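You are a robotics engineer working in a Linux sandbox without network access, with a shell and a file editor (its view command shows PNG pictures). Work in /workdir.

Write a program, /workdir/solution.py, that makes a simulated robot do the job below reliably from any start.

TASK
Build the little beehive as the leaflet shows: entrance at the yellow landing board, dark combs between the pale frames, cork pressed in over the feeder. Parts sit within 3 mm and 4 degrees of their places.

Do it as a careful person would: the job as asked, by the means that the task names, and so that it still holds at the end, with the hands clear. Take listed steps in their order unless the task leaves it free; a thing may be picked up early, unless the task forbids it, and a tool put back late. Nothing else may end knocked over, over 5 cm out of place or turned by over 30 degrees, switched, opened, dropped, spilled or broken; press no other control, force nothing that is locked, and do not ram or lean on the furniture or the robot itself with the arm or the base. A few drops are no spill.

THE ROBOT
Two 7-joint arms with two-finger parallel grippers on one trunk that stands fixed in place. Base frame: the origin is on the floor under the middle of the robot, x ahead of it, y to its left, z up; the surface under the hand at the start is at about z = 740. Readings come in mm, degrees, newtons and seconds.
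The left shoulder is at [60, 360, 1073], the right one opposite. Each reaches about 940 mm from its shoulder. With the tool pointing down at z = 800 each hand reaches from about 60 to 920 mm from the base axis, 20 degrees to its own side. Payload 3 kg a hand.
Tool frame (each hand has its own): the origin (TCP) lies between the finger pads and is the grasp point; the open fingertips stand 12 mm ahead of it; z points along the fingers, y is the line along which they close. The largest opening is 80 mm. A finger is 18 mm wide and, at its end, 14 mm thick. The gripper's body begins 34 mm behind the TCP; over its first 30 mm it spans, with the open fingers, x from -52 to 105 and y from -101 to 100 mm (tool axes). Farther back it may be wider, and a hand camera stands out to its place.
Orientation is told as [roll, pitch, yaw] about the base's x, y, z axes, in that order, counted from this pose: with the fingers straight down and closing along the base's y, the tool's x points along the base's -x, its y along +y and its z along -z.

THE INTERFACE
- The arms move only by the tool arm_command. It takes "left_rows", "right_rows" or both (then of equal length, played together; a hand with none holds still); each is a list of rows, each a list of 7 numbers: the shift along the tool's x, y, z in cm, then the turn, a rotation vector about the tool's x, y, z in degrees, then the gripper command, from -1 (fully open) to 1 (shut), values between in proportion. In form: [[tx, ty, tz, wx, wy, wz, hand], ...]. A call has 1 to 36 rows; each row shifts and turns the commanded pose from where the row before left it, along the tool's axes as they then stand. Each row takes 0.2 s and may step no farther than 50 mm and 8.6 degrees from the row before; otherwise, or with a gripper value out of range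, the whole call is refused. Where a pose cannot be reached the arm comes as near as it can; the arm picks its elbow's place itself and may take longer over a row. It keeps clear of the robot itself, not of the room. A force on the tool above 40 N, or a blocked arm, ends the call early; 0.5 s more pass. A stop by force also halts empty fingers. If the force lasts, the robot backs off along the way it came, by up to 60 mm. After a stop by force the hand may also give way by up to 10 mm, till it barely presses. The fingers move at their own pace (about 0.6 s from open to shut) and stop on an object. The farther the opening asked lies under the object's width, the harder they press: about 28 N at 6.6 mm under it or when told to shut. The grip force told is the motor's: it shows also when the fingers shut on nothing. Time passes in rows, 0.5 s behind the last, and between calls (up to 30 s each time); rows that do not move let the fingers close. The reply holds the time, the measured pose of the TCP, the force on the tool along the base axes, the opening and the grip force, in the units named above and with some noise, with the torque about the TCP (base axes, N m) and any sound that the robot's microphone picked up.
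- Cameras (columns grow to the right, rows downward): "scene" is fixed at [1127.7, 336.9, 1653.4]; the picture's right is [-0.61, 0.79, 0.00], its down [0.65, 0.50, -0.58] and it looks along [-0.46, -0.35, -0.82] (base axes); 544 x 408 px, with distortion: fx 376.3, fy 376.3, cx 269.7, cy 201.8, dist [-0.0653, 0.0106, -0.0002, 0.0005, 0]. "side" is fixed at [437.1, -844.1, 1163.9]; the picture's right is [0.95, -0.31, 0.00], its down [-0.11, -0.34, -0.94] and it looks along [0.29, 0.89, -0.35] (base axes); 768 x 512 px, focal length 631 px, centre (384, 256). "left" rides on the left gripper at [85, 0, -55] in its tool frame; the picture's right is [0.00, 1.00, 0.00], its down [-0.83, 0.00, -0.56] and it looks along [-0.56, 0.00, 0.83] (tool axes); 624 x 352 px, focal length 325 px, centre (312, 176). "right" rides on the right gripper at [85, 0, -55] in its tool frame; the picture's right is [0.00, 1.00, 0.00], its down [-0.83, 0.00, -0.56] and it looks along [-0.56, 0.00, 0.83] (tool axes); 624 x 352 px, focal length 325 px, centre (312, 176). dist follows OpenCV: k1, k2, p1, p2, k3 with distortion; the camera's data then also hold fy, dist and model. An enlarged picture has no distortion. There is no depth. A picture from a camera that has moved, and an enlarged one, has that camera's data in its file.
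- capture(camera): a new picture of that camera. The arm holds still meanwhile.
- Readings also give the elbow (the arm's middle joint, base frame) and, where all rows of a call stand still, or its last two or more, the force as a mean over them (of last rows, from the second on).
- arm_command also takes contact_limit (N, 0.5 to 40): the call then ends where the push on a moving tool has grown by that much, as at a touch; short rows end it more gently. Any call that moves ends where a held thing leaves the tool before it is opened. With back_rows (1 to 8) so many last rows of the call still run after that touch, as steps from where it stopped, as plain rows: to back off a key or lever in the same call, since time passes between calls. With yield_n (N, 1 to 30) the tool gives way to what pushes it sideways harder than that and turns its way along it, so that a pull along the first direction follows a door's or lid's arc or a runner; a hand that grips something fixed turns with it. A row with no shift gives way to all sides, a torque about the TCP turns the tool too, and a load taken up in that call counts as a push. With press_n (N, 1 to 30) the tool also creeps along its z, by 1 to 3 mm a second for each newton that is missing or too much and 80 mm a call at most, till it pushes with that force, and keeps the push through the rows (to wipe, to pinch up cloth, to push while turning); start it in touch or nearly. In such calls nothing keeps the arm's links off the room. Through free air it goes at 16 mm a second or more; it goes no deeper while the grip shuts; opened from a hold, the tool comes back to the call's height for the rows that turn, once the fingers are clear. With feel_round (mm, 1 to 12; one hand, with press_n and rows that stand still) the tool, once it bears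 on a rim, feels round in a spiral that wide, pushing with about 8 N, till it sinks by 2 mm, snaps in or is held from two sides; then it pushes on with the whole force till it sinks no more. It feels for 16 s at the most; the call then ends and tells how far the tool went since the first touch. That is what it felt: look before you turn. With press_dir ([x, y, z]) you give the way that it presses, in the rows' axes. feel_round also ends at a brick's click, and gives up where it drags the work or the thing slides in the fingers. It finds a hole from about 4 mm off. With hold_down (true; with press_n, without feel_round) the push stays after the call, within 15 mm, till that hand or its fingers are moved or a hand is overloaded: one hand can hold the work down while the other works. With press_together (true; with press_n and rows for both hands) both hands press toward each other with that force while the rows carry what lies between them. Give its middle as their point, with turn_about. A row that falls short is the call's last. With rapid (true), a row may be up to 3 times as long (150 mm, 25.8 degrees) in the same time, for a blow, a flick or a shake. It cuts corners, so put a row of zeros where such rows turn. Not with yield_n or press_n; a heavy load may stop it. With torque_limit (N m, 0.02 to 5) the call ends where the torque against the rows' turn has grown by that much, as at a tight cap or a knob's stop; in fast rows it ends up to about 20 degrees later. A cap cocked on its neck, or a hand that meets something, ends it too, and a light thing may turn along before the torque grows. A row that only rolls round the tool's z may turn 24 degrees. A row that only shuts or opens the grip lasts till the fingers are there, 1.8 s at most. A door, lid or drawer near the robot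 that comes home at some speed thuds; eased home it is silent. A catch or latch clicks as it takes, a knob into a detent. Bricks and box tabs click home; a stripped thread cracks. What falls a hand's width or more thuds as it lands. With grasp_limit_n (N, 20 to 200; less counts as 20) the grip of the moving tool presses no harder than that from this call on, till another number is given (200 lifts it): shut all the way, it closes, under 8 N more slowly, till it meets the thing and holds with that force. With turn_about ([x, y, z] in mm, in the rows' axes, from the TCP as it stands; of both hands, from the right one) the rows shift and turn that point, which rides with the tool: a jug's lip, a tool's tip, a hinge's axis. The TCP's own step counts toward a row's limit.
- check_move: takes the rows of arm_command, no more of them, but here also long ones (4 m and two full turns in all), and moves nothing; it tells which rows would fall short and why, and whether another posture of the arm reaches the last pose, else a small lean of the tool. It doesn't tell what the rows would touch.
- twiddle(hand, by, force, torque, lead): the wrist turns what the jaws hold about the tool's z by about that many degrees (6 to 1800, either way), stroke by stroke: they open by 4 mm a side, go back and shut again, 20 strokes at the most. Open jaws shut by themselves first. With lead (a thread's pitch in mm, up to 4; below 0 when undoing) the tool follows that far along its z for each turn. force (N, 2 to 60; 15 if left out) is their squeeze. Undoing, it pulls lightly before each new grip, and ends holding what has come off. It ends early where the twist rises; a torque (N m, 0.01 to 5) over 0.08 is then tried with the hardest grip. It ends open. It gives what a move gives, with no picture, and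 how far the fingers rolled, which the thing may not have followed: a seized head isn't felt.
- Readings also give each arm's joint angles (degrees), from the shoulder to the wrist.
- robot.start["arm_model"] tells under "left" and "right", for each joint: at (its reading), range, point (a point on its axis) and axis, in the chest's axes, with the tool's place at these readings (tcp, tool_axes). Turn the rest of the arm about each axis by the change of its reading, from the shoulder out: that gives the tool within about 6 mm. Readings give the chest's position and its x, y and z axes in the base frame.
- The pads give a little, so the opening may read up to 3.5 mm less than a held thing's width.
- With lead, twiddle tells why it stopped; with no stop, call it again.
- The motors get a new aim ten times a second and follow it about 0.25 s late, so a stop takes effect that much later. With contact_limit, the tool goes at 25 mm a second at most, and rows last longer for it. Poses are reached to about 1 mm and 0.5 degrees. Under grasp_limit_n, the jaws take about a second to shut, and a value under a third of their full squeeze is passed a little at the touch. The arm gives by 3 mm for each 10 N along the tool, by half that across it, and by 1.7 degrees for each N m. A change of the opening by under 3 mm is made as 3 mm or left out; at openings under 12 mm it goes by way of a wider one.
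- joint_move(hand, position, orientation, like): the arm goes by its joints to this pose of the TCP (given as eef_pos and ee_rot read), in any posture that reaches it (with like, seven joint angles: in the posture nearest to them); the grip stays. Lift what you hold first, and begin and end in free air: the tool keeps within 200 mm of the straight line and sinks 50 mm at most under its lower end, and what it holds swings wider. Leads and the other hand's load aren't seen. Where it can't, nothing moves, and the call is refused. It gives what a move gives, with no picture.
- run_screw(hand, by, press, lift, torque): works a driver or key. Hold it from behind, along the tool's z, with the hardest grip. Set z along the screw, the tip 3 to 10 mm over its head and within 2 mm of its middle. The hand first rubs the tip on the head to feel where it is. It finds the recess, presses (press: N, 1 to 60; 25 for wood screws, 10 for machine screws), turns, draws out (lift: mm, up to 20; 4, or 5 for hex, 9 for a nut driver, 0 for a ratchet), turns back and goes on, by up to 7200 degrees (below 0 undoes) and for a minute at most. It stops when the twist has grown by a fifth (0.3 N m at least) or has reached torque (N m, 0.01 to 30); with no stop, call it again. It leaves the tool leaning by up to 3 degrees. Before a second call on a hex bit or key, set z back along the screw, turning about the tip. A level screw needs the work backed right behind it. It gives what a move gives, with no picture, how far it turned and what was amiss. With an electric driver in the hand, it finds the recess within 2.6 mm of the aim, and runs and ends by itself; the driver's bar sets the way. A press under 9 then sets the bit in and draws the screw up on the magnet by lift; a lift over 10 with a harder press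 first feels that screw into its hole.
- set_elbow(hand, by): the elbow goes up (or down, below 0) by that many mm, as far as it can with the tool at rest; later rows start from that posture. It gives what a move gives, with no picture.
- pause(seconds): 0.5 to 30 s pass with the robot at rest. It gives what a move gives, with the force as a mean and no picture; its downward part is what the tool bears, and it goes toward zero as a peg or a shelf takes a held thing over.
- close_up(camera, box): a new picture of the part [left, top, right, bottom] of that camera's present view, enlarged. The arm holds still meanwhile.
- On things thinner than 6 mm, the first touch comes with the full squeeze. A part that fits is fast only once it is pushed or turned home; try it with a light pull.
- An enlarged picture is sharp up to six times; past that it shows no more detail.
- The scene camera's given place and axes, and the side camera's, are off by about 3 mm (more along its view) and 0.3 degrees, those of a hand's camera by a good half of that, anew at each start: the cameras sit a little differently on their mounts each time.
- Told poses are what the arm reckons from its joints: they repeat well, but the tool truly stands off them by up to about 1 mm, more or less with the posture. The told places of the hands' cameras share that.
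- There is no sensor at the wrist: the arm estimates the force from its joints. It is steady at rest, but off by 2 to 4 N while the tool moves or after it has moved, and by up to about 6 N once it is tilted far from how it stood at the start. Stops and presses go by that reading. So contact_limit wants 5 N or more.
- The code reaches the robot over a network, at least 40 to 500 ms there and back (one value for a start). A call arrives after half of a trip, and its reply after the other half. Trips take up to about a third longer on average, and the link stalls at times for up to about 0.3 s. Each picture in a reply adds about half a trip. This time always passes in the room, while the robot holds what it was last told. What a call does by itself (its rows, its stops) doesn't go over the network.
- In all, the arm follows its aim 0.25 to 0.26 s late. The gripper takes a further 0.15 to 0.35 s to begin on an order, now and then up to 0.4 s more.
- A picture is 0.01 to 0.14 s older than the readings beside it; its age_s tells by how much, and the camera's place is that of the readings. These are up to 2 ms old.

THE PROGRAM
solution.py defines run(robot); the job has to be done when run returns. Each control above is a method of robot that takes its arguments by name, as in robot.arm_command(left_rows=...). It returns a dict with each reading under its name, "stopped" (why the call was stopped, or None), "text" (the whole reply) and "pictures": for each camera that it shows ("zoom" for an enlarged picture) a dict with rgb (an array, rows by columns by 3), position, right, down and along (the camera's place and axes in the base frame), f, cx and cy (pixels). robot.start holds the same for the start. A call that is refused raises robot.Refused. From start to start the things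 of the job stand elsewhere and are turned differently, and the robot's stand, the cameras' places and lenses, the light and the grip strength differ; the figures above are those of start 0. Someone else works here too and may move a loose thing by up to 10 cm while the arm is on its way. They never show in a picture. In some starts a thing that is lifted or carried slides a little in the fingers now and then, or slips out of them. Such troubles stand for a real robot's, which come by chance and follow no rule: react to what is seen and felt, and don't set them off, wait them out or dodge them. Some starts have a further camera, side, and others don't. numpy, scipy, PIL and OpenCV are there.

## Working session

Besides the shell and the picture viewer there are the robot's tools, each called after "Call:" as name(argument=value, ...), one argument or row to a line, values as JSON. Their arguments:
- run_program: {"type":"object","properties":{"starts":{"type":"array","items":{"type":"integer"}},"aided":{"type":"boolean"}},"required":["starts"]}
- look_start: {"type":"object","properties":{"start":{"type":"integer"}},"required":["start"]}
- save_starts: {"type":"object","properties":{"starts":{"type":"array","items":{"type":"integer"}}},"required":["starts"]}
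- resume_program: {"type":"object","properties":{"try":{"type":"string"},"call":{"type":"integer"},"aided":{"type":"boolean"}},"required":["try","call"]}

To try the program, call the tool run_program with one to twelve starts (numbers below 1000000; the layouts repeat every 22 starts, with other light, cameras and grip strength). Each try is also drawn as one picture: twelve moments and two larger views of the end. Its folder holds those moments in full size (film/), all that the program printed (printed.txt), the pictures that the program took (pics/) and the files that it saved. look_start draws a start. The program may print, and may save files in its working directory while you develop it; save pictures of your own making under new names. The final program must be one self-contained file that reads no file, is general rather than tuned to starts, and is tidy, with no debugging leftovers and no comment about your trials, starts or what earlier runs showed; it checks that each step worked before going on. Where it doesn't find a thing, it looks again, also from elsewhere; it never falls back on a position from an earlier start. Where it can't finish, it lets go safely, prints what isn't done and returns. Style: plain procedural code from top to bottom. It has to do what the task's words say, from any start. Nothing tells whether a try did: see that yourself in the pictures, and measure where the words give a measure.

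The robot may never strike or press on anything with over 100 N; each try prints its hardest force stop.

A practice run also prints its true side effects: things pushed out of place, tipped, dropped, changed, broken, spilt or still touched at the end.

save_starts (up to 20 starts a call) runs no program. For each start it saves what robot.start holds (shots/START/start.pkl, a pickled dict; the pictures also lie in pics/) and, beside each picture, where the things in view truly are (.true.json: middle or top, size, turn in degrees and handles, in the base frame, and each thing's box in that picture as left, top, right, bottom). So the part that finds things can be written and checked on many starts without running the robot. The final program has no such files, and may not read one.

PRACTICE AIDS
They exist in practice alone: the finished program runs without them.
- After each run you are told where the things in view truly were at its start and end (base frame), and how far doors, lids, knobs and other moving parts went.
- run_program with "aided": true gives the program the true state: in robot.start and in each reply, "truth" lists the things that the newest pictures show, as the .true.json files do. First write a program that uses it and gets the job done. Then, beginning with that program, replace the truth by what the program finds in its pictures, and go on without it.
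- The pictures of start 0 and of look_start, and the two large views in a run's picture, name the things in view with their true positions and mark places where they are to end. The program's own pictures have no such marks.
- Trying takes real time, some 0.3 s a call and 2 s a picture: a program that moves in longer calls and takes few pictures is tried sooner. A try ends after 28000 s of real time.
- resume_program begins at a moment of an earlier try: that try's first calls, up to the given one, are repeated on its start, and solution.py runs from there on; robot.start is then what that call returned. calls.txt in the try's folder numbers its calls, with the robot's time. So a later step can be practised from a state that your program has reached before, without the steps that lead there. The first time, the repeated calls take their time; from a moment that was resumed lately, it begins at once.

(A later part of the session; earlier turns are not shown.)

Call:
run_program(
  starts=[1080,1081,1082,1083,1084,1085],
  aided=true,
)

```text
start 1080: the program ran to its end; ended at 449 s after 117 calls; force stops 1, the hardest at 40 N; side effects: none; picture: runs/079_start1080/film.png
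truly, at the start (base frame, mm): hive floor middle [870.0, 30.0, 802.0], turned -109.0 degrees; long wall middle [748.0, 299.0, 802.0], turned 73.0 degrees; long wall middle [797.0, 284.0, 802.0], turned 73.0 degrees; entrance wall middle [652.0, 328.0, 802.0], turned -107.0 degrees; vent wall middle [701.0, 313.0, 802.0], turned -107.0 degrees; foundation frame middle [632.0, -448.0, 794.0], turned -4.0 degrees; comb frame middle [642.0, -299.0, 794.0], turned -4.0 degrees; comb frame middle [646.0, -249.0, 794.0], turned -4.0 degrees; foundation frame middle [636.0, -399.0, 794.0], turned -4.0 degrees; frame feeder middle [639.0, -349.0, 794.0], turned -4.0 degrees; inner cover middle [656.0, -32.0, 757.0], turned -90.0 degrees; hive roof middle [838.0, -296.0, 780.0], turned -100.0 degrees; cork middle [607.0, 173.0, 752.0], turned -84.0 degrees; slotted stand middle [726.0, 305.0, 754.0], turned -107.0 degrees; slotted stand middle [639.0, -349.0, 754.0], turned -4.0 degrees
truly, at the end (base frame, mm): hive floor middle [690.0, 15.0, 802.0], turned -164.0 degrees; long wall middle [656.0, 70.0, 812.0], turned -164.0 degrees; long wall middle [656.0, 9.0, 766.0], turned 18.0 degrees; entrance wall middle [652.0, 328.0, 802.0], turned -107.0 degrees; vent wall middle [701.0, 313.0, 802.0], turned -107.0 degrees; foundation frame middle [632.0, -448.0, 794.0], turned -4.0 degrees; comb frame middle [642.0, -299.0, 794.0], turned -4.0 degrees; comb frame middle [646.0, -249.0, 794.0], turned -4.0 degrees; foundation frame middle [636.0, -399.0, 794.0], turned -4.0 degrees; frame feeder middle [639.0, -349.0, 794.0], turned -4.0 degrees; inner cover middle [759.0, 560.0, 757.0], turned -90.0 degrees; hive roof middle [838.0, -296.0, 780.0], turned -100.0 degrees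; cork middle [607.0, 173.0, 752.0], turned -84.0 degrees; slotted stand middle [639.0, -349.0, 754.0], turned -4.0 degrees
1, entrance wall, vent wall, feeder, comb 1, comb 2, pale frame 1, pale frame 2, cover, cork, roof

start 1081: the program ran to its end; ended at 398 s after 116 calls; force stops 0; side effects: none; picture: runs/079_start1081/film.png
truly, at the start (base frame, mm): hive floor middle [878.0, 11.0, 802.0], turned -95.0 degrees; long wall middle [720.0, 320.0, 802.0], turned 102.0 degrees; long wall middle [771.0, 331.0, 802.0], turned 102.0 degrees; entrance wall middle [622.0, 300.0, 802.0], turned -78.0 degrees; vent wall middle [673.0, 310.0, 802.0], turned -78.0 degrees; foundation frame middle [612.0, -369.0, 794.0], turned -1.0 degrees; comb frame middle [614.0, -219.0, 794.0], turned -1.0 degrees; comb frame middle [614.0, -169.0, 794.0], turned -1.0 degrees; foundation frame middle [613.0, -319.0, 794.0], turned -1.0 degrees; frame feeder middle [613.0, -269.0, 794.0], turned -1.0 degrees; inner cover middle [673.0, 21.0, 757.0], turned -87.0 degrees; hive roof middle [832.0, -304.0, 780.0], turned -109.0 degrees; cork middle [608.0, 184.0, 752.0], turned -84.0 degrees; slotted stand middle [613.0, -269.0, 754.0], turned -1.0 degrees; slotted stand middle [698.0, 316.0, 754.0], turned -78.0 degrees
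truly, at the end (base frame, mm): hive floor middle [690.0, 14.0, 802.0], turned -164.0 degrees; long wall middle [655.0, 69.0, 812.0], turned -164.0 degrees; long wall middle [656.0, 8.0, 766.0], turned 18.0 degrees; entrance wall middle [622.0, 300.0, 802.0], turned -78.0 degrees; vent wall middle [673.0, 310.0, 802.0], turned -78.0 degrees; foundation frame middle [612.0, -369.0, 794.0], turned -1.0 degrees; comb frame middle [614.0, -219.0, 794.0], turned -1.0 degrees; comb frame middle [614.0, -169.0, 794.0], turned -1.0 degrees; foundation frame middle [613.0, -319.0, 794.0], turned -1.0 degrees; frame feeder middle [613.0, -269.0, 794.0], turned -1.0 degrees; inner cover middle [681.0, 579.0, 757.0], turned -90.0 degrees; hive roof middle [832.0, -304.0, 780.0], turned -109.0 degrees; cork middle [608.0, 184.0, 752.0], turned -84.0 degrees
1, entrance wall, vent wall, feeder, comb 1, comb 2, pale frame 1, pale frame 2, cover, cork, roof

start 1082: the program ran to its end; ended at 338 s after 104 calls; force stops 0; side effects: none; picture: runs/079_start1082/film.png
truly, at the start (base frame, mm): hive floor middle [856.0, 38.0, 802.0], turned -78.0 degrees; long wall middle [808.0, 306.0, 802.0], turned 96.0 degrees; long wall middle [860.0, 312.0, 802.0], turned 96.0 degrees; entrance wall middle [709.0, 296.0, 802.0], turned -84.0 degrees; vent wall middle [760.0, 301.0, 802.0], turned -84.0 degrees; foundation frame middle [624.0, -359.0, 794.0], turned 2.0 degrees; comb frame middle [617.0, -209.0, 794.0], turned 2.0 degrees; comb frame middle [615.0, -159.0, 794.0], turned 2.0 degrees; foundation frame middle [622.0, -309.0, 794.0], turned 2.0 degrees; frame feeder middle [619.0, -259.0, 794.0], turned 2.0 degrees; inner cover middle [638.0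, 12.0, 757.0], turned -96.0 degrees; hive roof middle [853.0, -288.0, 780.0], turned -96.0 degrees; cork middle [632.0, 223.0, 752.0], turned -94.0 degrees; slotted stand middle [786.0, 304.0, 754.0], turned -84.0 degrees; slotted stand middle [619.0, -259.0, 754.0], turned 2.0 degrees
truly, at the end (base frame, mm): hive floor middle [669.0, 38.0, 802.0], turned -100.0 degrees; long wall middle [604.0, 31.0, 812.0], turned -100.0 degrees; long wall middle [775.0, 203.0, 798.0], turned 85.0 degrees; entrance wall middle [709.0, 296.0, 802.0], turned -84.0 degrees; vent wall middle [756.0, 301.0, 802.0], turned -84.0 degrees; foundation frame middle [624.0, -359.0, 794.0], turned 2.0 degrees; comb frame middle [617.0, -209.0, 794.0], turned 2.0 degrees; comb frame middle [615.0, -159.0, 794.0], turned 2.0 degrees; foundation frame middle [622.0, -309.0, 794.0], turned 2.0 degrees; frame feeder middle [619.0, -259.0, 794.0], turned 2.0 degrees; inner cover middle [760.0, 562.0, 757.0], turned -90.0 degrees; hive roof middle [853.0, -288.0, 780.0], turned -96.0 degrees; cork middle [632.0, 223.0, 752.0], turned -94.0 degrees
1, entrance wall, vent wall, feeder, comb 1, comb 2, pale frame 1, pale frame 2, cover, cork, roof

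start 1083: the program ran to its end; ended at 635 s after 200 calls; force stops 0; side effects: none; picture: runs/079_start1083/film.png
truly, at the start (base frame, mm): hive floor middle [850.0, 54.0, 802.0], turned -89.0 degrees; long wall middle [693.0, 292.0, 802.0], turned 89.0 degrees; long wall middle [745.0, 291.0, 802.0], turned 89.0 degrees; entrance wall middle [593.0, 294.0, 802.0], turned -91.0 degrees; vent wall middle [645.0, 293.0, 802.0], turned -91.0 degrees; foundation frame middle [620.0, -424.0, 794.0], turned 0.0 degrees; comb frame middle [620.0, -274.0, 794.0], turned 0.0 degrees; comb frame middle [620.0, -224.0, 794.0], turned 0.0 degrees; foundation frame middle [620.0, -374.0, 794.0], turned 0.0 degrees; frame feeder middle [620.0, -324.0, 794.0], turned 0.0 degrees; inner cover middle [658.0, -9.0, 757.0], turned -87.0 degrees; hive roof middle [827.0, -288.0, 780.0], turned -85.0 degrees; cork middle [633.0, 195.0, 752.0], turned -72.0 degrees; slotted stand middle [620.0, -324.0, 754.0], turned 0.0 degrees; slotted stand middle [671.0, 293.0, 754.0], turned -91.0 degrees
truly, at the end (base frame, mm): hive floor middle [668.0, 8.0, 802.0], turned -99.0 degrees; long wall middle [603.0, -1.0, 812.0], turned -99.0 degrees; long wall middle [727.0, -21.0, 812.0], turned 81.0 degrees; entrance wall middle [593.0, 294.0, 802.0], turned -91.0 degrees; vent wall middle [645.0, 293.0, 802.0], turned -91.0 degrees; foundation frame middle [620.0, -424.0, 794.0], turned 0.0 degrees; comb frame middle [620.0, -274.0, 794.0], turned 0.0 degrees; comb frame middle [620.0, -224.0, 794.0], turned 0.0 degrees; foundation frame middle [620.0, -374.0, 794.0], turned 0.0 degrees; frame feeder middle [620.0, -324.0, 794.0], turned 0.0 degrees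; inner cover middle [760.0, 539.0, 757.0], turned -91.0 degrees; hive roof middle [827.0, -288.0, 780.0], turned -85.0 degrees; cork middle [633.0, 195.0, 752.0], turned -72.0 degrees; slotted stand middle [671.0, 293.0, 754.0], turned -91.0 degrees; slotted stand middle [620.0, -324.0, 754.0], turned 0.0 degrees; leaflet middle [1101.0, 110.0, 873.0], turned -74.0 degrees
0 each [0.96 0.86 0.91 0.93] [663.7 -10.8 740.   -0.    0.  -99.1]
#200 seat long wall 2 0.59
DONE

start 1084: the program ran to its end; ended at 637 s after 169 calls; force stops 0; side effects: none; picture: runs/079_start1084/film.png
truly, at the start (base frame, mm): hive floor middle [872.0, -4.0, 802.0], turned -79.0 degrees; long wall middle [815.0, 264.0, 802.0], turned 120.0 degrees; long wall middle [860.0, 290.0, 802.0], turned 120.0 degrees; entrance wall middle [728.0, 214.0, 802.0], turned -60.0 degrees; vent wall middle [773.0, 240.0, 802.0], turned -60.0 degrees; foundation frame middle [639.0, -346.0, 794.0], turned -2.0 degrees; comb frame middle [644.0, -196.0, 794.0], turned -2.0 degrees; comb frame middle [646.0, -146.0, 794.0], turned -2.0 degrees; foundation frame middle [640.0, -296.0, 794.0], turned -2.0 degrees; frame feeder middle [642.0, -246.0, 794.0], turned -2.0 degrees; inner cover middle [668.0, 15.0, 757.0], turned -90.0 degrees; hive roof middle [863.0, -289.0, 780.0], turned -94.0 degrees; cork middle [573.0, 167.0, 752.0], turned -115.0 degrees; slotted stand middle [642.0, -246.0, 754.0], turned -2.0 degrees
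truly, at the end (base frame, mm): hive floor middle [680.0, 40.0, 802.0], turned -80.0 degrees; long wall middle [621.0, 10.0, 812.0], turned -80.0 degrees; long wall middle [860.0, 290.0, 802.0], turned 120.0 degrees; entrance wall middle [728.0, 214.0, 802.0], turned -60.0 degrees; vent wall middle [773.0, 240.0, 802.0], turned -60.0 degrees; foundation frame middle [639.0, -346.0, 794.0], turned -2.0 degrees; comb frame middle [644.0, -196.0, 794.0], turned -2.0 degrees; comb frame middle [646.0, -146.0, 794.0], turned -2.0 degrees; foundation frame middle [640.0, -296.0, 794.0], turned -2.0 degrees; frame feeder middle [642.0, -246.0, 794.0], turned -2.0 degrees; inner cover middle [760.0, 560.0, 757.0], turned -90.0 degrees; hive roof middle [863.0, -289.0, 780.0], turned -94.0 degrees; cork middle [573.0, 167.0, 752.0], turned -115.0 degrees; slotted stand middle [642.0, -246.0, 754.0], turned -2.0 degrees; slotted stand middle [795.0, 253.0, 754.0], turned -60.0 degrees
4 each [0.92 0.99 0.89 0.89] [683.1  21.6 739.9  -0.    0.  -79.5]
#169 seat long wall 1 0.80
DONE

start 1085: the program ran to its end; ended at 672 s after 203 calls; force stops 0; side effects: none; picture: runs/079_start1085/film.png
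truly, at the start (base frame, mm): hive floor middle [878.0, 16.0, 802.0], turned -96.0 degrees; long wall middle [781.0, 331.0, 802.0], turned 126.0 degrees; long wall middle [823.0, 362.0, 802.0], turned 126.0 degrees; entrance wall middle [700.0, 272.0, 802.0], turned -54.0 degrees; vent wall middle [742.0, 303.0, 802.0], turned -54.0 degrees; foundation frame middle [608.0, -413.0, 794.0], turned -3.0 degrees; comb frame middle [615.0, -263.0, 794.0], turned -3.0 degrees; comb frame middle [618.0, -213.0, 794.0], turned -3.0 degrees; foundation frame middle [610.0, -363.0, 794.0], turned -3.0 degrees; frame feeder middle [613.0, -313.0, 794.0], turned -3.0 degrees; inner cover middle [696.0, 5.0, 757.0], turned -90.0 degrees; hive roof middle [841.0, -308.0, 780.0], turned -106.0 degrees; cork middle [612.0, 175.0, 752.0], turned -101.0 degrees; slotted stand middle [613.0, -313.0, 754.0], turned -3.0 degrees; slotted stand middle [763.0, 318.0, 754.0], turned -54.0 degrees
truly, at the end (base frame, mm): hive floor middle [687.0, 29.0, 802.0], turned -100.0 degrees; long wall middle [621.0, 22.0, 812.0], turned -100.0 degrees; long wall middle [823.0, 362.0, 802.0], turned 126.0 degrees; entrance wall middle [700.0, 272.0, 802.0], turned -54.0 degrees; vent wall middle [742.0, 303.0, 802.0], turned -54.0 degrees; foundation frame middle [608.0, -413.0, 794.0], turned -3.0 degrees; comb frame middle [615.0, -263.0, 794.0], turned -3.0 degrees; comb frame middle [618.0, -213.0, 794.0], turned -3.0 degrees; foundation frame middle [610.0, -363.0, 794.0], turned -3.0 degrees; frame feeder middle [613.0, -313.0, 794.0], turned -3.0 degrees; inner cover middle [760.0, 601.0, 757.0], turned 0.0 degrees; hive roof middle [841.0, -308.0, 780.0], turned -106.0 degrees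; cork middle [612.0, 175.0, 752.0], turned -101.0 degrees; slotted stand middle [763.0, 318.0, 754.0], turned -54.0 degrees; slotted stand middle [613.0, -313.0, 754.0], turned -3.0 degrees
 [0.92 0.95 0.88 0.83] [ 682.2    9.9  739.9    0.     0.  -100.4]
#203 seat long wall 1 0.57
DONE
```

```bash
cd /workdir; for s in 1080 1081 1082; do echo "== $s"; sed -n '/PLAN/,$p' runs/079_start$s/printed.txt | grep -v -E '^  #|option|joints|reach every|measure|proper inf|makeshift 300|neighbour' | cut -c1-220 | head -50; done
```

```text
== 1080
PLAN 1 face 1 cross False [ 21.  46.  22.   0.   0. 179.]
#95 STEP long wall 1
#95 RECOVER long wall 1
#103 hive left [ 664.1  -10.6  739.9    0.     0.  -100.1] 0.70
#103 locate long wall 1 [606.8 -18.2 775.8 -83.5   0.5  81.9] 0.86 
#103 way out [ 204.26 -280.13  145.    -36.21 -100.13   75.  ]
#116 hive left [ 673.3   10.4  740.    -0.     0.  -164.1] 0.77
#116 locate long wall 1 [640.4  58.2 775.3 -84.2  -0.6  18. ] 0.88 
#116 way out [ 371.36 -344.12  145.    -97.48 -164.12   75.  ]
#116 pushes left 2 inf
#116 pushes right 2 inf
Stopped: the long wall 1 cannot be got out of the hive
Not fitted: long wall 1, entrance wall, vent wall, feeder, comb 1, comb 2, pale frame 1, pale frame 2, cover, cork, roof
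                                                                                                                                                                                                                            
== 1081
PLAN 1 face 1 cross False [ 15.  46.  22.   0.   0. 180.]
#94 STEP long wall 1
#94 RECOVER long wall 1
#102 hive left [ 664.6   -1.   739.9   -0.     0.  -100.3] 0.73
#102 locate long wall 1 [607.5  -8.3 775.3 -83.6   0.2  82. ] 0.87 
#102 way out [ 205.06 -280.28  145.    -36.45 -100.28   75.  ]
#115 hive left [ 672.     9.6  739.9   -0.     0.  -164.2] 0.81
#115 locate long wall 1 [640.1  57.6 775.5 -83.5  -0.1  18.2] 0.89 
#115 way out [ 372.68 -344.22  145.    -97.51 -164.22   75.  ]
#115 pushes left 0 inf
#115 pushes right 0 inf
Stopped: the long wall 1 cannot be got out of the hive
Not fitted: long wall 1, entrance wall, vent wall, feeder, comb 1, comb 2, pale frame 1, pale frame 2, cover, cork, roof
                                                                                                                                                                                                                            
== 1082
PLAN 1 face 1 cross False [   1.   46.   22.   -0.   -0. -180.]
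Stopped: the long wall 1 slipped out of the fingers
Not fitted: long wall 1, entrance wall, vent wall, feeder, comb 1, comb 2, pale frame 1, pale frame 2, cover, cork, roof
                                                                                                                                                                                                                            
```

View /workdir/runs/079_start1081/film.png

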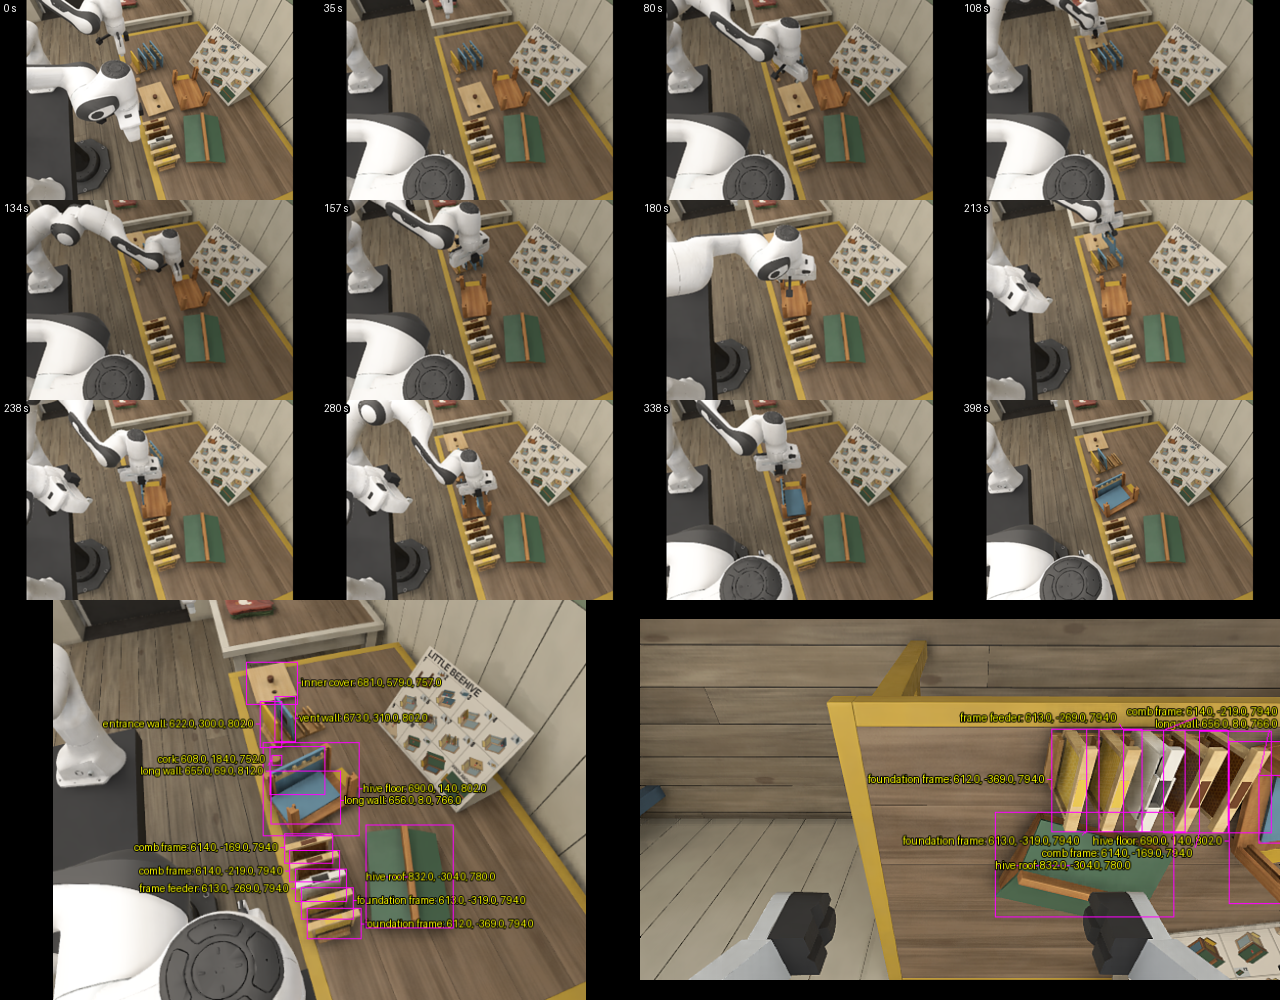

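```bash
cd /workdir && cat tin2.py && cat src/9_dev.py | head -110 && sed -n 1,200p src/4_motion.py
```

```text
import pickle, sys, time, numpy as np, solution as S
from solution import *
np.set_printoptions(suppress=True, precision=1, linewidth=160)
S.trace = lambda *a: None
for run in ["076_start1073", "074_start1063"] + [f"078_start{k}" for k in (1072, 1073, 1074, 1076, 1077, 1078, 1079)]:
    sn = pickle.load(open(f"runs/{run}/snaps.pkl", "rb"))
    name, T, merit, snap = sn[("locate", [c for tag, c in sn if tag == "locate"][0])]
    for k in ("places", "built", "waited", "hands", "astray"):
        getattr(S, k).clear(); getattr(S, k).update(snap[k])
    t = time.time()
    yaw, length = way_out(name)
    was, inh = places["floor"], in_hive(name)
    goal = square() + np.clip(heading(was) + wrap(180 - yaw) - square(), -75, 75)
    nearest = TABLE_X[0] + 8 + abs(pose(yaw=goal)[0, :2]) @ (107, 77)
    end, _, way, room = max(drags(nearest + np.array([0, 10, 20]), [goal], [name]), key=lambda drag: drag[1] - drag[0][0])
    move_hive(way[-1]); places[name] = way[-1] @ inh
    print(run, len(built), apply(inh, shape_of(name)["bounds"].mean(0)), direction(inh[:3, 0]).round(1), "railup" if inh[2, 1] > 0 else "down", "|", round(yaw), length, end, round(room))
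    yaw, length = way_out(name)
    for side in SIGN:
        p = plan_push(side, name, yaw, length)
        print("   ", side, round(yaw), None if not p else (untwist(inv(places["floor"]) @ p[0] @ DOWN), norm(p[1]).round(), direction(p[1]).round()), round(time.time() - t, 1))
CALLS = [0]
HOOK = [None]
INJECT = {}     # dev only: part -> number of carried rows after which the fingers are opened, to practise recovery
SNAPS = {}


def trace(tag, *args):
    def show(a):
        if isinstance(a, np.ndarray) and a.shape == (4, 4):
            return str(np.r_[a[:3, 3], Rotation.from_matrix(a[:3, :3]).as_euler("xyz", degrees=True)].round(1))
        if isinstance(a, list) and a and isinstance(a[0], dict):
            return ""
        if isinstance(a, (np.ndarray, list)):
            return str(np.round(a, 2))
        return f"{a:.2f}" if isinstance(a, (float, np.floating)) else str(a)
    import warnings
    warnings.simplefilter("ignore")
    np.set_printoptions(suppress=True, linewidth=200)
    if tag == "follow":
        side, reply, n = args
        h = hands[side]
        sound = [l for l in reply["text"].split("\n") if any(k in l for k in ("sound", "heard", "thud", "click", "microphone"))]
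        print(f"  #{CALLS[0]} t{reply['time']} {side[0]} n{n}", show(h["tool"] @ DOWN), "err", untwist(inv(h["aim"]) @ h["tool"]).round(1),
              "F", h["force"], "w", h["opening"], (reply["stopped"] or "")[:80], *sound)
    else:
        print(f"#{CALLS[0]}", tag, *map(show, args))
    if tag == "locate":
        import copy
        SNAPS[("locate", CALLS[0])] = (args[0], args[1], args[2], snapshot())
    if HOOK[0]:
        HOOK[0](tag, args)


def snapshot():
    import copy
    return copy.deepcopy({"places": places, "hands": hands, "built": built, "astray": astray, "waited": waited})


_recover, _attempt = recover, attempt


def recover(robot, side, name, seats):
    print(f"#{CALLS[0]} RECOVER {name}")
    SNAPS[("recover", CALLS[0])] = (side, name, seats, snapshot())
    return _recover(robot, side, name, seats)


def attempt(robot, step, side, name, seats=()):
    print(f"#{CALLS[0]} STEP {name}")
    SNAPS[("step", CALLS[0])] = (side, name, seats, snapshot())
    return _attempt(robot, step, side, name, seats)


class Counted:
    def __init__(self, robot):
        self.robot, self.log = robot, []

    def raw(self, name, kw):
        try:
            r = getattr(self.robot, name)(**kw)
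        except self.robot.Refused as e:
            self.log.append((name, {"refused": str(e), "pictures": {}}))
            CALLS[0] += 1
            raise
        CALLS[0] += 1
        self.log.append((name, {**r, "pictures": {k: {q: v for q, v in p.items() if q != "rgb"} for k, p in r.get("pictures", {}).items()}}))
        return r

    def __getattr__(self, name):
        if name in ("start", "Refused"):
            return getattr(self.robot, name)

        def call(**kw):
            for side, hand in hands.items():
                rows = kw.get(side + "_rows")
                if name == "arm_command" and rows and hand["holds"] in INJECT:
                    left = INJECT[hand["holds"]]
                    INJECT[hand["holds"]] -= len(rows)
                    if left < len(rows):
                        del INJECT[hand["holds"]]
                        rows = (rows + [[0.0] * 7] * 4)[:min(left + 4, 36)]
                        rows = [r[:6] + [1.0 if k < left else 1 - (hand["opening"] + 24) / 40] for k, r in enumerate(rows)]
                        print(f"#{CALLS[0]} INJECT {hand['holds']}")
                        self.raw(name, {side + "_rows": rows})
                        return {**self.raw(name, {side + "_rows": [[0.0] * 6 + [1.0]]}), "stopped": "injected"}
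            return self.raw(name, kw)
        return call


_run = run


def run(robot):
    import pickle
    counted = Counted(robot)
    try:
        _run(counted)
    except Exception:
        import traceback
        print(traceback.format_exc())
    print(" " * 2400)
    if not getattr(robot, "__dict__", {}).get("replay"):
        pickle.dump(({k: v for k, v in robot.start.items() if k != "pictures"}, counted.log), open("replies.pkl", "wb"))
        pickle.dump(SNAPS, open("snaps.pkl", "wb"))
# ---------------------------------------------------------------- moving

class Setback(Exception):
    """A step did not work out, and may be begun anew."""


class GiveUp(Exception):
    """The job cannot be finished."""


DOWN = np.diag([-1.0, 1.0, -1.0, 1.0])      # the tool with its fingers straight down
CAMERA = pose((85, 0, -55), pitch=-34) @ pose(yaw=90)       # a hand's camera, in the tool's axes
PICTURE, FOCAL = np.array([624, 352]), 325
SIGN = {"left": 1, "right": -1}
OTHER = {"left": "right", "right": "left"}
CLEAR_Z = TABLE + 240                       # at this height the tool, and what it carries, passes over everything
LONGEST = 716.0                             # the arm from shoulder to wrist, stretched as far as is sound
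EASY = np.array([0, 0, 0, 100, 0, 73, -45])         # the middle of each joint's useful range
SPAN = np.array([164, 99, 164, 68, 164, 106, 164])  # and how far that goes to either side


def orientation(T):
    """The roll, pitch and yaw by which the robot knows a tool pose."""
    yaw = direction((T @ DOWN)[:3, 0])
    rest = pose(yaw=-yaw) @ T @ DOWN
    return np.degrees(np.arctan2(-rest[[1, 2], [2, 0]], rest[[1, 0], [1, 0]])).tolist() + [float(yaw)]


def shoulder(side):
    return np.array([60.0, 360.0 * SIGN[side], 1073.0])


def stretch(side, T):
    """How far the wrist is from the shoulder with the tool at T."""
    fingers = T[..., :3, 2]
    way = T[..., :3, 3] - 207 * fingers - shoulder(side)
    along = (way * fingers).sum(-1)
    return np.hypot(along, norm(way - along[..., None] * fingers, axis=-1) - 88)


def drawn_in(side, T, limit=LONGEST - 4):
    """T, drawn toward the shoulder as far as is needed to reach it."""
    way = (shoulder(side) - T[:3, 3]) * (1, 1, 0)
    for back in range(0, 400, 2):
        nearer = shift(*way / norm(way) * back) @ T
        if stretch(side, nearer) <= limit:
            break
    return nearer


def direction(way):
    return np.degrees(np.arctan2(way[..., 1], way[..., 0]))


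def bearing(side, T):
    return direction(T[..., :3, 3] - shoulder(side))


def wrist_turn(side, T):
    """How far the last joint stands from the middle of its range, about, with the tool at T."""
    return wrap(heading(T @ DOWN) - bearing(side, T) + 45 * SIGN[side])


def lean(T):
    return angle_of(-T[..., 2, 2])


def sideways(T):
    return lean(T) > 56


def arm_of(start, side):
    """The arm's joint axes and tool in the base frame, at the given readings."""
    model, chest, tool = start["arm_model"][side], np.eye(4), np.eye(4)
    chest[:3, :3], chest[:3, 3] = np.transpose(start["chest axes"]), start["chest position"]
    tool[:3, :3], tool[:3, 3] = Rotation.from_matrix(np.transpose(model["tool_axes"])).as_matrix(), model["tcp"]
    axes = model["axis"] @ chest[:3, :3].T
    return {"readings": np.array(model["at"]), "points": apply(chest, model["point"]),
            "axes": axes / norm(axes, axis=1, keepdims=True), "tool": chest @ tool}


def arm_at(side, joints):
    """For rows of joint angles: the tool's pose, a point of each joint and its axis."""
    arm, T, points, axes = hands[side]["arm"], np.tile(np.eye(4), (len(joints), 1, 1)), [], []
    for point, axis, angles in zip(arm["points"], arm["axes"], (joints - arm["readings"]).T):
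        points.append(T[:, :3, :3] @ point + T[:, :3, 3])
        axes.append(T[:, :3, :3] @ axis)
        T = T @ shift(*point) @ turns(angles[:, None] * axis) @ shift(*-point)
    return T @ arm["tool"], np.stack(points, 1), np.stack(axes, 1)


def solve(side, poses, joints):
    """Joint angles for tool poses, found from the given ones, and how awkward they are: endlessly if out of range."""
    for ease in 3 * 0.8 ** np.arange(30):
        T, points, axes = arm_at(side, joints)
        spin = Rotation.from_matrix(poses[:, :3, :3] @ np.swapaxes(T[:, :3, :3], 1, 2)).as_rotvec(degrees=True)
        miss = np.c_[(poses - T)[:, :3, 3], 5 * spin]
        slopes = np.concatenate([np.radians(np.cross(axes, T[:, None, :3, 3] - points)), 5 * axes], 2)
        pull = ease * (np.array([1, 2, 4, 1, 1, 1, 0.5]) / 100 + 0.3 * ((joints - EASY) / SPAN) ** 12)
        step = np.linalg.solve(slopes @ np.swapaxes(slopes, 1, 2) + (pull + 0.1 * ease)[:, None] * np.eye(7),
                               slopes @ miss[..., None] - (pull * (joints - EASY))[..., None])[..., 0]
        joints = wrap(joints + step / np.maximum(1, abs(step).max(1, keepdims=True) / 30), EASY)
    strain = abs(joints - EASY) / SPAN
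    ground = relief([hand["holds"] for hand in hands.values()], 50)
    sound = (norm(miss, axis=1) < 1.5) & (strain.max(1) < 0.96) & (height_over(ground, points[:, 4]) > 70)
    return joints, np.where(sound, 120 * (strain ** 8).sum(1) + strain[:, [2, 4]] @ (30, 15), np.inf)


def postures(side, poses):
    """The easiest joint angles for each tool pose, and how awkward they are."""
    seeds = np.array([(0, 10, 0, 110, twisted, 70, -45) for twisted in (0, -120, 120)], float)
    joints, costs = solve(side, poses.repeat(3, 0), np.tile(seeds, (len(poses), 1)))
    best = 3 * np.arange(len(poses)) + costs.reshape(-1, 3).argmin(1)
    return joints[best], costs[best]


def effort(side, poses):
    """How awkward tool poses are for the arm: more so near those that have failed."""
    cost = postures(side, poses)[1] + 0.4 * lean(poses) if len(poses) else np.zeros(0)
    for failed in hands[side]["failed"]:
        angle = angle_of(((poses[:, :3, :3] * failed[:3, :3]).sum((1, 2)) - 1) / 2)
        cost += 150 * np.exp(-(norm(poses[:, :3, 3] - failed[:3, 3], axis=1) / 50) ** 2 - (angle / 35) ** 2)
    return cost


def note(reply):
    """Takes over the readings of a reply."""
    for side, hand in hands.items():
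        if side + "_eef_pos" in reply:
            hand["tool"] = pose(reply[side + "_eef_pos"], *reply[side + "_ee_rot"]) @ DOWN
            hand["opening"] = reply[side + "_gripper_width"]
            hand["force"] = np.array(reply[side + "_contact_force"])
            hand["joints"] = np.array(reply[side + "_joint angles"])
            hand["heard"], hand["stopped"] = reply.get("heard", ""), reply.get("stopped")
            if hand["holds"]:
                places[hand["holds"]] = hand["tool"] @ hand["held"]
    return reply


def check_holds():
    for hand in hands.values():
        if hand["holds"] and hand["opening"] < 4:
            name, hand["holds"] = hand["holds"], None
            astray.add(name)
            raise Setback(f"the {name} slipped out of the fingers")


def rows_along(side, path):
    """The argument that takes a hand through the poses, one a row."""
    steps = [untwist(inv(A) @ B) for A, B in zip([hands[side]["aim"], *path], path)]
    return {side + "_rows": [[*map(float, step[:3] / 10), *map(float, step[3:]), hands[side]["grip"]] for step in steps]}


def follow(robot, side, path, **options):
    """Runs the tool through the poses. Tells whether it went through without a stop."""
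    hand = hands[side]
    for first in range(0, len(path), 36):
        piece = path[first:first + 36]
        reply = note(robot.arm_command(**rows_along(side, piece), **options))
        hand["aim"] = piece[-1]
        distance, angle = apart(hand["aim"], hand["tool"])
        trace("follow", side, reply, len(piece))
        short = reply["stopped"] or angle > 2.5 or (distance > 6 and norm(hand["force"]) < 8)
        if short:
            hand["aim"] = hand["tool"]
        check_holds()
        if short:
            return False
    return True


def line(A, B, step=40.0, turn=7.5):
    """Poses from A to B, at most step and turn apart, with a gentle start and end."""
    distance, angle = apart(A, B)
    count = max(distance / step, angle / turn, 1e-6)
    shares = np.ones(int(np.ceil(count)))
    if count > 1.5 and step > 12:
        shares = np.r_[0.3, 0.7, shares[1:], 0.7, 0.3]
    spin = untwist(inv(A) @ B)[3:]
    return [shift(*(B - A)[:3, 3] * s) @ A @ twist(np.r_[0, 0, 0, spin * s]) for s in np.cumsum(shares) / shares.sum()]


def move(robot, side, *stops, step=40.0, rest=1, **options):
    """Moves in straight lines through the stops and rests at the last. Tells whether it got there."""
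    path = [hands[side]["aim"]]
    for T in stops:
        path += line(path[-1], T, step)
    return follow(robot, side, path[1:] + path[-1:] * rest, **options)


def raised(T, height):
    return shift(z=max(0.0, height - T[2, 3])) @ T


def swing(side, A, B):
    """Poses from A to B that turn the hand the way round that the wrist allows."""
    turn = wrist_turn(side, B) + bearing(side, B) - wrist_turn(side, A) - bearing(side, A)
    unturned = B.copy()
    unturned[:3, :3] = pose(yaw=-turn)[:3, :3] @ B[:3, :3]
    distance, tilt = apart(A, unturned)
```

```bash
cd /workdir && cat src/2_shapes.py
```

```text
# ---------------------------------------------------------------- the parts' shapes

WOOD = (125, 105, 82)       # the table's red, green and blue; the parts' colours are given for the same light
BLUE, YELLOW, GREEN, ORANGE = (114, 154, 170), (210, 174, 66), (94, 118, 93), (183, 132, 77)
PALE, WHITE, TAN, CORK = (225, 195, 141), (244, 241, 230), (168, 148, 107), (191, 149, 96)
BROWN, LEMON, SHADED_BLUE, BEECH = (123, 82, 57), (238, 210, 97), (83, 114, 128), (185, 140, 85)
WAX, HONEY, GREY, STRAW = (190, 160, 68), (128, 82, 44), (70, 70, 67), (211, 178, 87)
LIGHTS = np.array([(1.08, 1.08, 1.1), (0.83, 0.81, 0.79), (0.64, 0.6, 0.57), (0.47, 0.43, 0.39)])     # from bright to shaded


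def prism(outline, low, high, axis=2):
    """An outline drawn out along an axis: its edges (top, bottom, sides) and bounding planes."""
    rings = np.zeros((2, len(outline), 3))
    rings[:, :, [k for k in range(3) if k != axis]] = outline
    rings[:, :, axis] = [[low], [high]]
    after = np.roll(rings, -1, axis=1)
    way = np.eye(3)[axis]
    normals = np.cross(after[0] - rings[0], way)
    normals /= norm(normals, axis=1, keepdims=True)
    normals *= np.sign(((rings[0] - rings[0].mean(0)) * normals).sum(1))[:, None]
    planes = np.r_[np.c_[normals, (normals * rings[0]).sum(1)], [[*way, high], [*-way, -low]]]
    return {"top": np.stack([rings[1], after[1]], 1), "bottom": np.stack([rings[0], after[0]], 1),
            "sides": np.stack([rings[0], rings[1]], 1), "planes": planes}


def box(x, y, z):
    return prism([(x[0], y[0]), (x[1], y[0]), (x[1], y[1]), (x[0], y[1])], min(z), max(z))


def both(half):
    return -half, half


def ring(radius, x=0.0, sides=20):
    angles = np.arange(sides) * 2 * np.pi / sides
    return np.c_[x + radius * np.cos(angles), radius * np.sin(angles)]


def all_edges(pieces):
    return [piece[kind] for piece in pieces for kind in ("top", "bottom", "sides")]


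def spots(colour, xs, ys, zs):
    return [(point, colour) for point in grid(xs, ys, zs)]


def painted(colour, *solids):
    return [{**solid, "colour": colour} for solid in solids]


def shape(edges, solids, coloured):
    """Points along the edges with their directions, the convex solids, and spots of known colour that show from above."""
    points, ways = [], []
    for a, b in np.concatenate(edges):
        count = max(1, round(0.8 * norm(b - a) ** 0.72))
        points += [a + (b - a) * (k + 0.5) / count for k in range(count)]
        ways += [(b - a) / norm(b - a)] * count
    corners = [solid["sides"].reshape(-1, 3) for solid in solids]
    return {"points": np.array(points), "ways": np.array(ways), "corners": corners,
            "solids": [solid["planes"] for solid in solids], "paints": np.array([solid["colour"] for solid in solids]),
            "bounds": np.array([np.concatenate(corners).min(0), np.concatenate(corners).max(0)]),
            "spots": np.array([spot for spot, _ in coloured]), "colours": np.array([colour for _, colour in coloured])}


def floor_shape():
    """Origin under the middle of the box, x away from the landing board."""
    solids = painted(ORANGE, box(both(107), both(77), (9.5, 19))) + painted(YELLOW, box((-145, -107), both(45), (10.5, 18.5)))
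    edges = all_edges(solids)
    post = np.array([(0, 0), (24, 0), (24, 5.9), (18, 5.9), (18, 16.1), (24, 16.1),
                     (24, 24), (16.1, 24), (16.1, 18), (5.9, 18), (5.9, 24), (0, 24)])
    cores = np.array([[(0, 18), (0, 18)], [(0, 24), (0, 5.9)], [(0, 5.9), (0, 24)], [(16.1, 24), (16.1, 24)]])
    for sx, sy in grid((-1, 1), (-1, 1)):
        outline = prism(((107, 77) - post) * (sx, sy), 19, 125)
        edges += [outline["top"], outline["sides"]]
        solids += painted(ORANGE, *(box(sx * (107 - x), sy * (77 - y), (0, 125)) for x, y in cores))
    return shape(edges, solids, spots(YELLOW, [-126], [0, -32, 32], [18.5])
                 + spots(ORANGE, [-98, 98], [-68, 68], [125]) + spots(ORANGE, [-70, 0, 70], [-50, 50], [19]))


def long_wall_shape():
    """Origin in the middle of the top edge, as for all walls and frames; the rail is on the +y side."""
    solids = painted(BLUE, box(both(88.5), both(4.5), (-105, 0))) + painted(TAN, box(both(81.6), (4.5, 11.5), (-31, -19)))
    for k in range(6):
        a, b = max(-81.6, (k - 3) * 32 + 8.7), min(81.6, (k - 2) * 32 - 8.7)
        solids += painted(TAN, prism([(a, -19), (b, -19), (b, -12), (b - 3, -9), (a + 3, -9), (a, -12)], 4.5, 11.5, 1))
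    return shape(all_edges(solids), solids, spots(BLUE, [0, -82, -55, -28, 28, 55, 82], [0], [0])
                 + spots(TAN, [-48, -16, 16, 48], [8.5], [-9]) + spots(SHADED_BLUE, [-64, -22, 22, 64], [-4.5], [-22]))


def entrance_wall_shape():
    outline = [(-58.5, 0), (58.5, 0), (58.5, -105), (22, -105), (22, -96), (-22, -96), (-22, -105), (-58.5, -105)]
    legs = [box((22 * s, 58.5 * s), both(4.5), (-105, -96)) for s in (-1, 1)]
    solids = painted(YELLOW, box(both(58.5), both(4.5), (-96, 0)), *legs)
    return shape(all_edges([prism(outline, -4.5, 4.5, 1)]), solids, spots(YELLOW, [0, -53, -35, -18, 18, 35, 53], [0], [0]))


def vent_wall_shape():
    wall = painted(BLUE, box(both(58.5), both(4.5), (-105, 0)))
    grille = [prism([(-x, -46 - z), (x, -46 - z), (x, z - 46), (-x, z - 46)], -4.55, 4.55, 1) for x, z in ((30, 18), (27, 15))]
    return shape(all_edges(wall) + [piece[face] for piece in grille for face in ("top", "bottom")],
                 wall + painted(GREY, grille[0]), spots(BLUE, [0, -53, -35, -18, 18, 35, 53], [0], [0]))


def frame_shape(label, filling, half_depth):
    bars = painted(PALE, box(both(60.5), both(8), (-10, 0)), box((44, 50), both(7.8), (-89, -10)),
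                   box((-50, -44), both(7.8), (-89, -10)), box(both(44), both(7.8), (-89, -83)))
    mark = painted(label, box(both(20), both(6), (-1, 0.05)))
    return shape(all_edges(bars) + [mark[0]["top"]], bars + mark + painted(filling, box(both(44), both(half_depth), (-83, -10))),
                 spots(label, [0, -14, -7, 7, 14], [0], [0]) + spots(PALE, [-54, -40, -27, 27, 40, 54], [0], [0]))


def feeder_shape():
    solids = painted(WHITE, box((20, 60.5), both(8), (-10, 0)), box((-60.5, -20), both(8), (-10, 0)),
                     box(both(49.5), both(12), (-89, -10)),
                     box(both(24), (8, 11.6), (-10, 0)), box(both(24), (-11.6, -8), (-10, 0)))
    return shape(all_edges(solids), solids, spots(WHITE, [40, 54, 27, -27, -40, -54], [0], [0]))


def cover_shape():
    """Origin under the middle, x toward the hole."""
    plate, plug, hole = box(both(107), both(77), (6, 12)), box(both(82), both(60), (0, 6)), prism(ring(9.5, 64), -0.05, 12.05)
    neck, knob, crown = prism(ring(9), 12, 21), prism(ring(13), 21, 32), prism(ring(11), 32, 34)
    return shape(all_edges([plate]) + [knob["top"], knob["bottom"], hole["top"]],
                 painted(PALE, plate, plug) + painted(BROWN, neck, knob, crown) + painted(GREY, hole),
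                 spots(BROWN, [0], [0], [34]) + spots(PALE, [-98, -35, 35, 98], [-68, 68], [12])
                 + spots(PALE, [-64], [0, -4, 4], [12]))


def cork_shape():
    head, shaft = prism(ring(15), 12.3, 24), prism(ring(9), 0, 12.3)
    return shape([head["top"], head["bottom"], shaft["bottom"]], painted(CORK, head, shaft),
                 spots(CORK, [0, -8, 8], [0, -8, 8], [25]))


def roof_shape():
    """Origin under the middle, level with the skirt's lower edge, x along the ridge."""
    solids = painted(ORANGE, box(both(123.5), both(8), (63, 81)),
                     prism([(-86.2, 0), (86.2, 0), (86.2, 35.5), (0, 61), (-86.2, 35.5)], -116.4, 116.4, 0))
    solids += painted(GREEN, *(prism([(0, 64.8), (s * 95, 36.9), (s * 95, 33), (0, 61)], -124, 124, 0) for s in (-1, 1)))
    return shape(all_edges(solids), solids,
                 spots(ORANGE, [0, -112, 112], [0], [81]) + spots(GREEN, [-112, 0, 112], [-84, 84], [40]))


def stand_shape(width, length):
    solids = painted(BEECH, box(both(width / 2), both(length / 2), (0, 27)))
    return shape(all_edges(solids), solids, [])


def table_shape():
    """In the base frame."""
    solids = (painted(STRAW, box(TABLE_X, TABLE_Y, (TABLE - 30, TABLE - 0.1)))
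              + painted(WOOD, box(np.add(TABLE_X, (35, -35)), np.add(TABLE_Y, (35, -35)), (TABLE - 1, TABLE))))
    return shape(all_edges(solids), solids, [])


SHAPES = {"floor": floor_shape(), "long wall": long_wall_shape(), "entrance wall": entrance_wall_shape(),
          "vent wall": vent_wall_shape(), "feeder": feeder_shape(), "comb": frame_shape(BROWN, HONEY, 6),
          "pale frame": frame_shape(LEMON, WAX, 2), "cover": cover_shape(), "cork": cork_shape(),
          "roof": roof_shape(), "wall stand": stand_shape(110, 200), "frame stand": stand_shape(80, 244), "table": table_shape()}
STANDS = ["wall stand", "frame stand"]

# How high over the table each part's origin is while the part waits (walls and frames in their stands).
WAITING = {"floor": 0, "cover": 0, "cork": 0, "roof": 0, "long wall": 115, "entrance wall": 115,
           "vent wall": 115, "feeder": 99, "comb": 99, "pale frame": 99}


def kind(name):
    return name.rstrip("12 ")


def shape_of(name):
    return SHAPES[kind(name)]


def hidden(points, eye, solids):
    """Which of the points lie in or behind one of the solids, seen from the eye."""
    covered = np.zeros(len(points), bool)
    for planes in solids:
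        out_point = points @ planes[:, :3].T - planes[:, 3] + 0.15
        out_eye = planes[:, :3] @ eye - planes[:, 3] + 0.15
        cut = out_point / np.where(out_point == out_eye, 1e-9, out_point - out_eye)
        enter = np.where(out_point > 0, np.where(out_eye > 0, 2, cut), 0).max(1)
        leave = np.where((out_point <= 0) & (out_eye > 0), cut, 1).min(1)
        covered |= enter < leave
    return covered


def first_hits(starts, ways, solids):
    """For rays: how far each goes till it meets one of the solids, which that is, and its normal there."""
    lengths, which, normals = np.full(len(ways), np.inf), np.zeros(len(ways), int), np.zeros((len(ways), 3))
    for k, planes in enumerate(solids):
        closing = -ways @ planes[:, :3].T
        cuts = (starts @ planes[:, :3].T - planes[:, 3]) / np.where(closing == 0, 1e-9, closing)
        entries = np.where(closing >= 0, cuts, -np.inf)
        enter, leave = entries.max(1), np.where(closing < 0, cuts, np.inf).min(1)
        hit = (0 < enter) & (enter < np.minimum(leave, lengths))
        lengths[hit], which[hit], normals[hit] = enter[hit], k, planes[entries[hit].argmax(1), :3]
    return lengths, which, normals


def skin_of(model, dice, count=240):
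    """Evenly spread points of a part's surface, their normals, and the solids that they lie on."""
    aims, ways = dice.uniform(*model["bounds"], (9000, 3)), Rotation.random(9000, dice).apply((1, 0, 0))
    lengths, which, normals = first_hits(aims - 400 * ways, ways, model["solids"])
    hit = lengths < np.inf
    points = aims[hit] + (lengths[hit, None] - 400) * ways[hit]
    traits = np.c_[points, 0.1 * np.ptp(model["bounds"], axis=0).max() * normals[hit]]
    chosen, distances = [], np.full(len(points), np.inf)
    for _ in range(count):
        chosen.append(distances.argmax())
        distances = np.minimum(distances, norm(traits - traits[chosen[-1]], axis=1))
    return points[chosen], normals[hit][chosen], which[hit][chosen]


def hand_solids(opening):
    """Fingers, gripper and wrist, in the tool's axes."""
    half = opening / 2 + 0.5
    fingers = [box(both(x), (s * half, s * (half + y)), z) for s in (-1, 1)
               for x, y, z in ((10, 14.5, (-9, 13)), (12, 28, (-36, -9)))]
    return [solid["planes"] for solid in fingers + [box(both(32), both(103), (-115, -34)), box(both(48), both(48), (-340, -115))]]


CAMERA_SOLIDS = [box((68, 106), both(18), (-88, -50))["planes"], box((30, 80), both(8), (-112, -66))["planes"]]
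```

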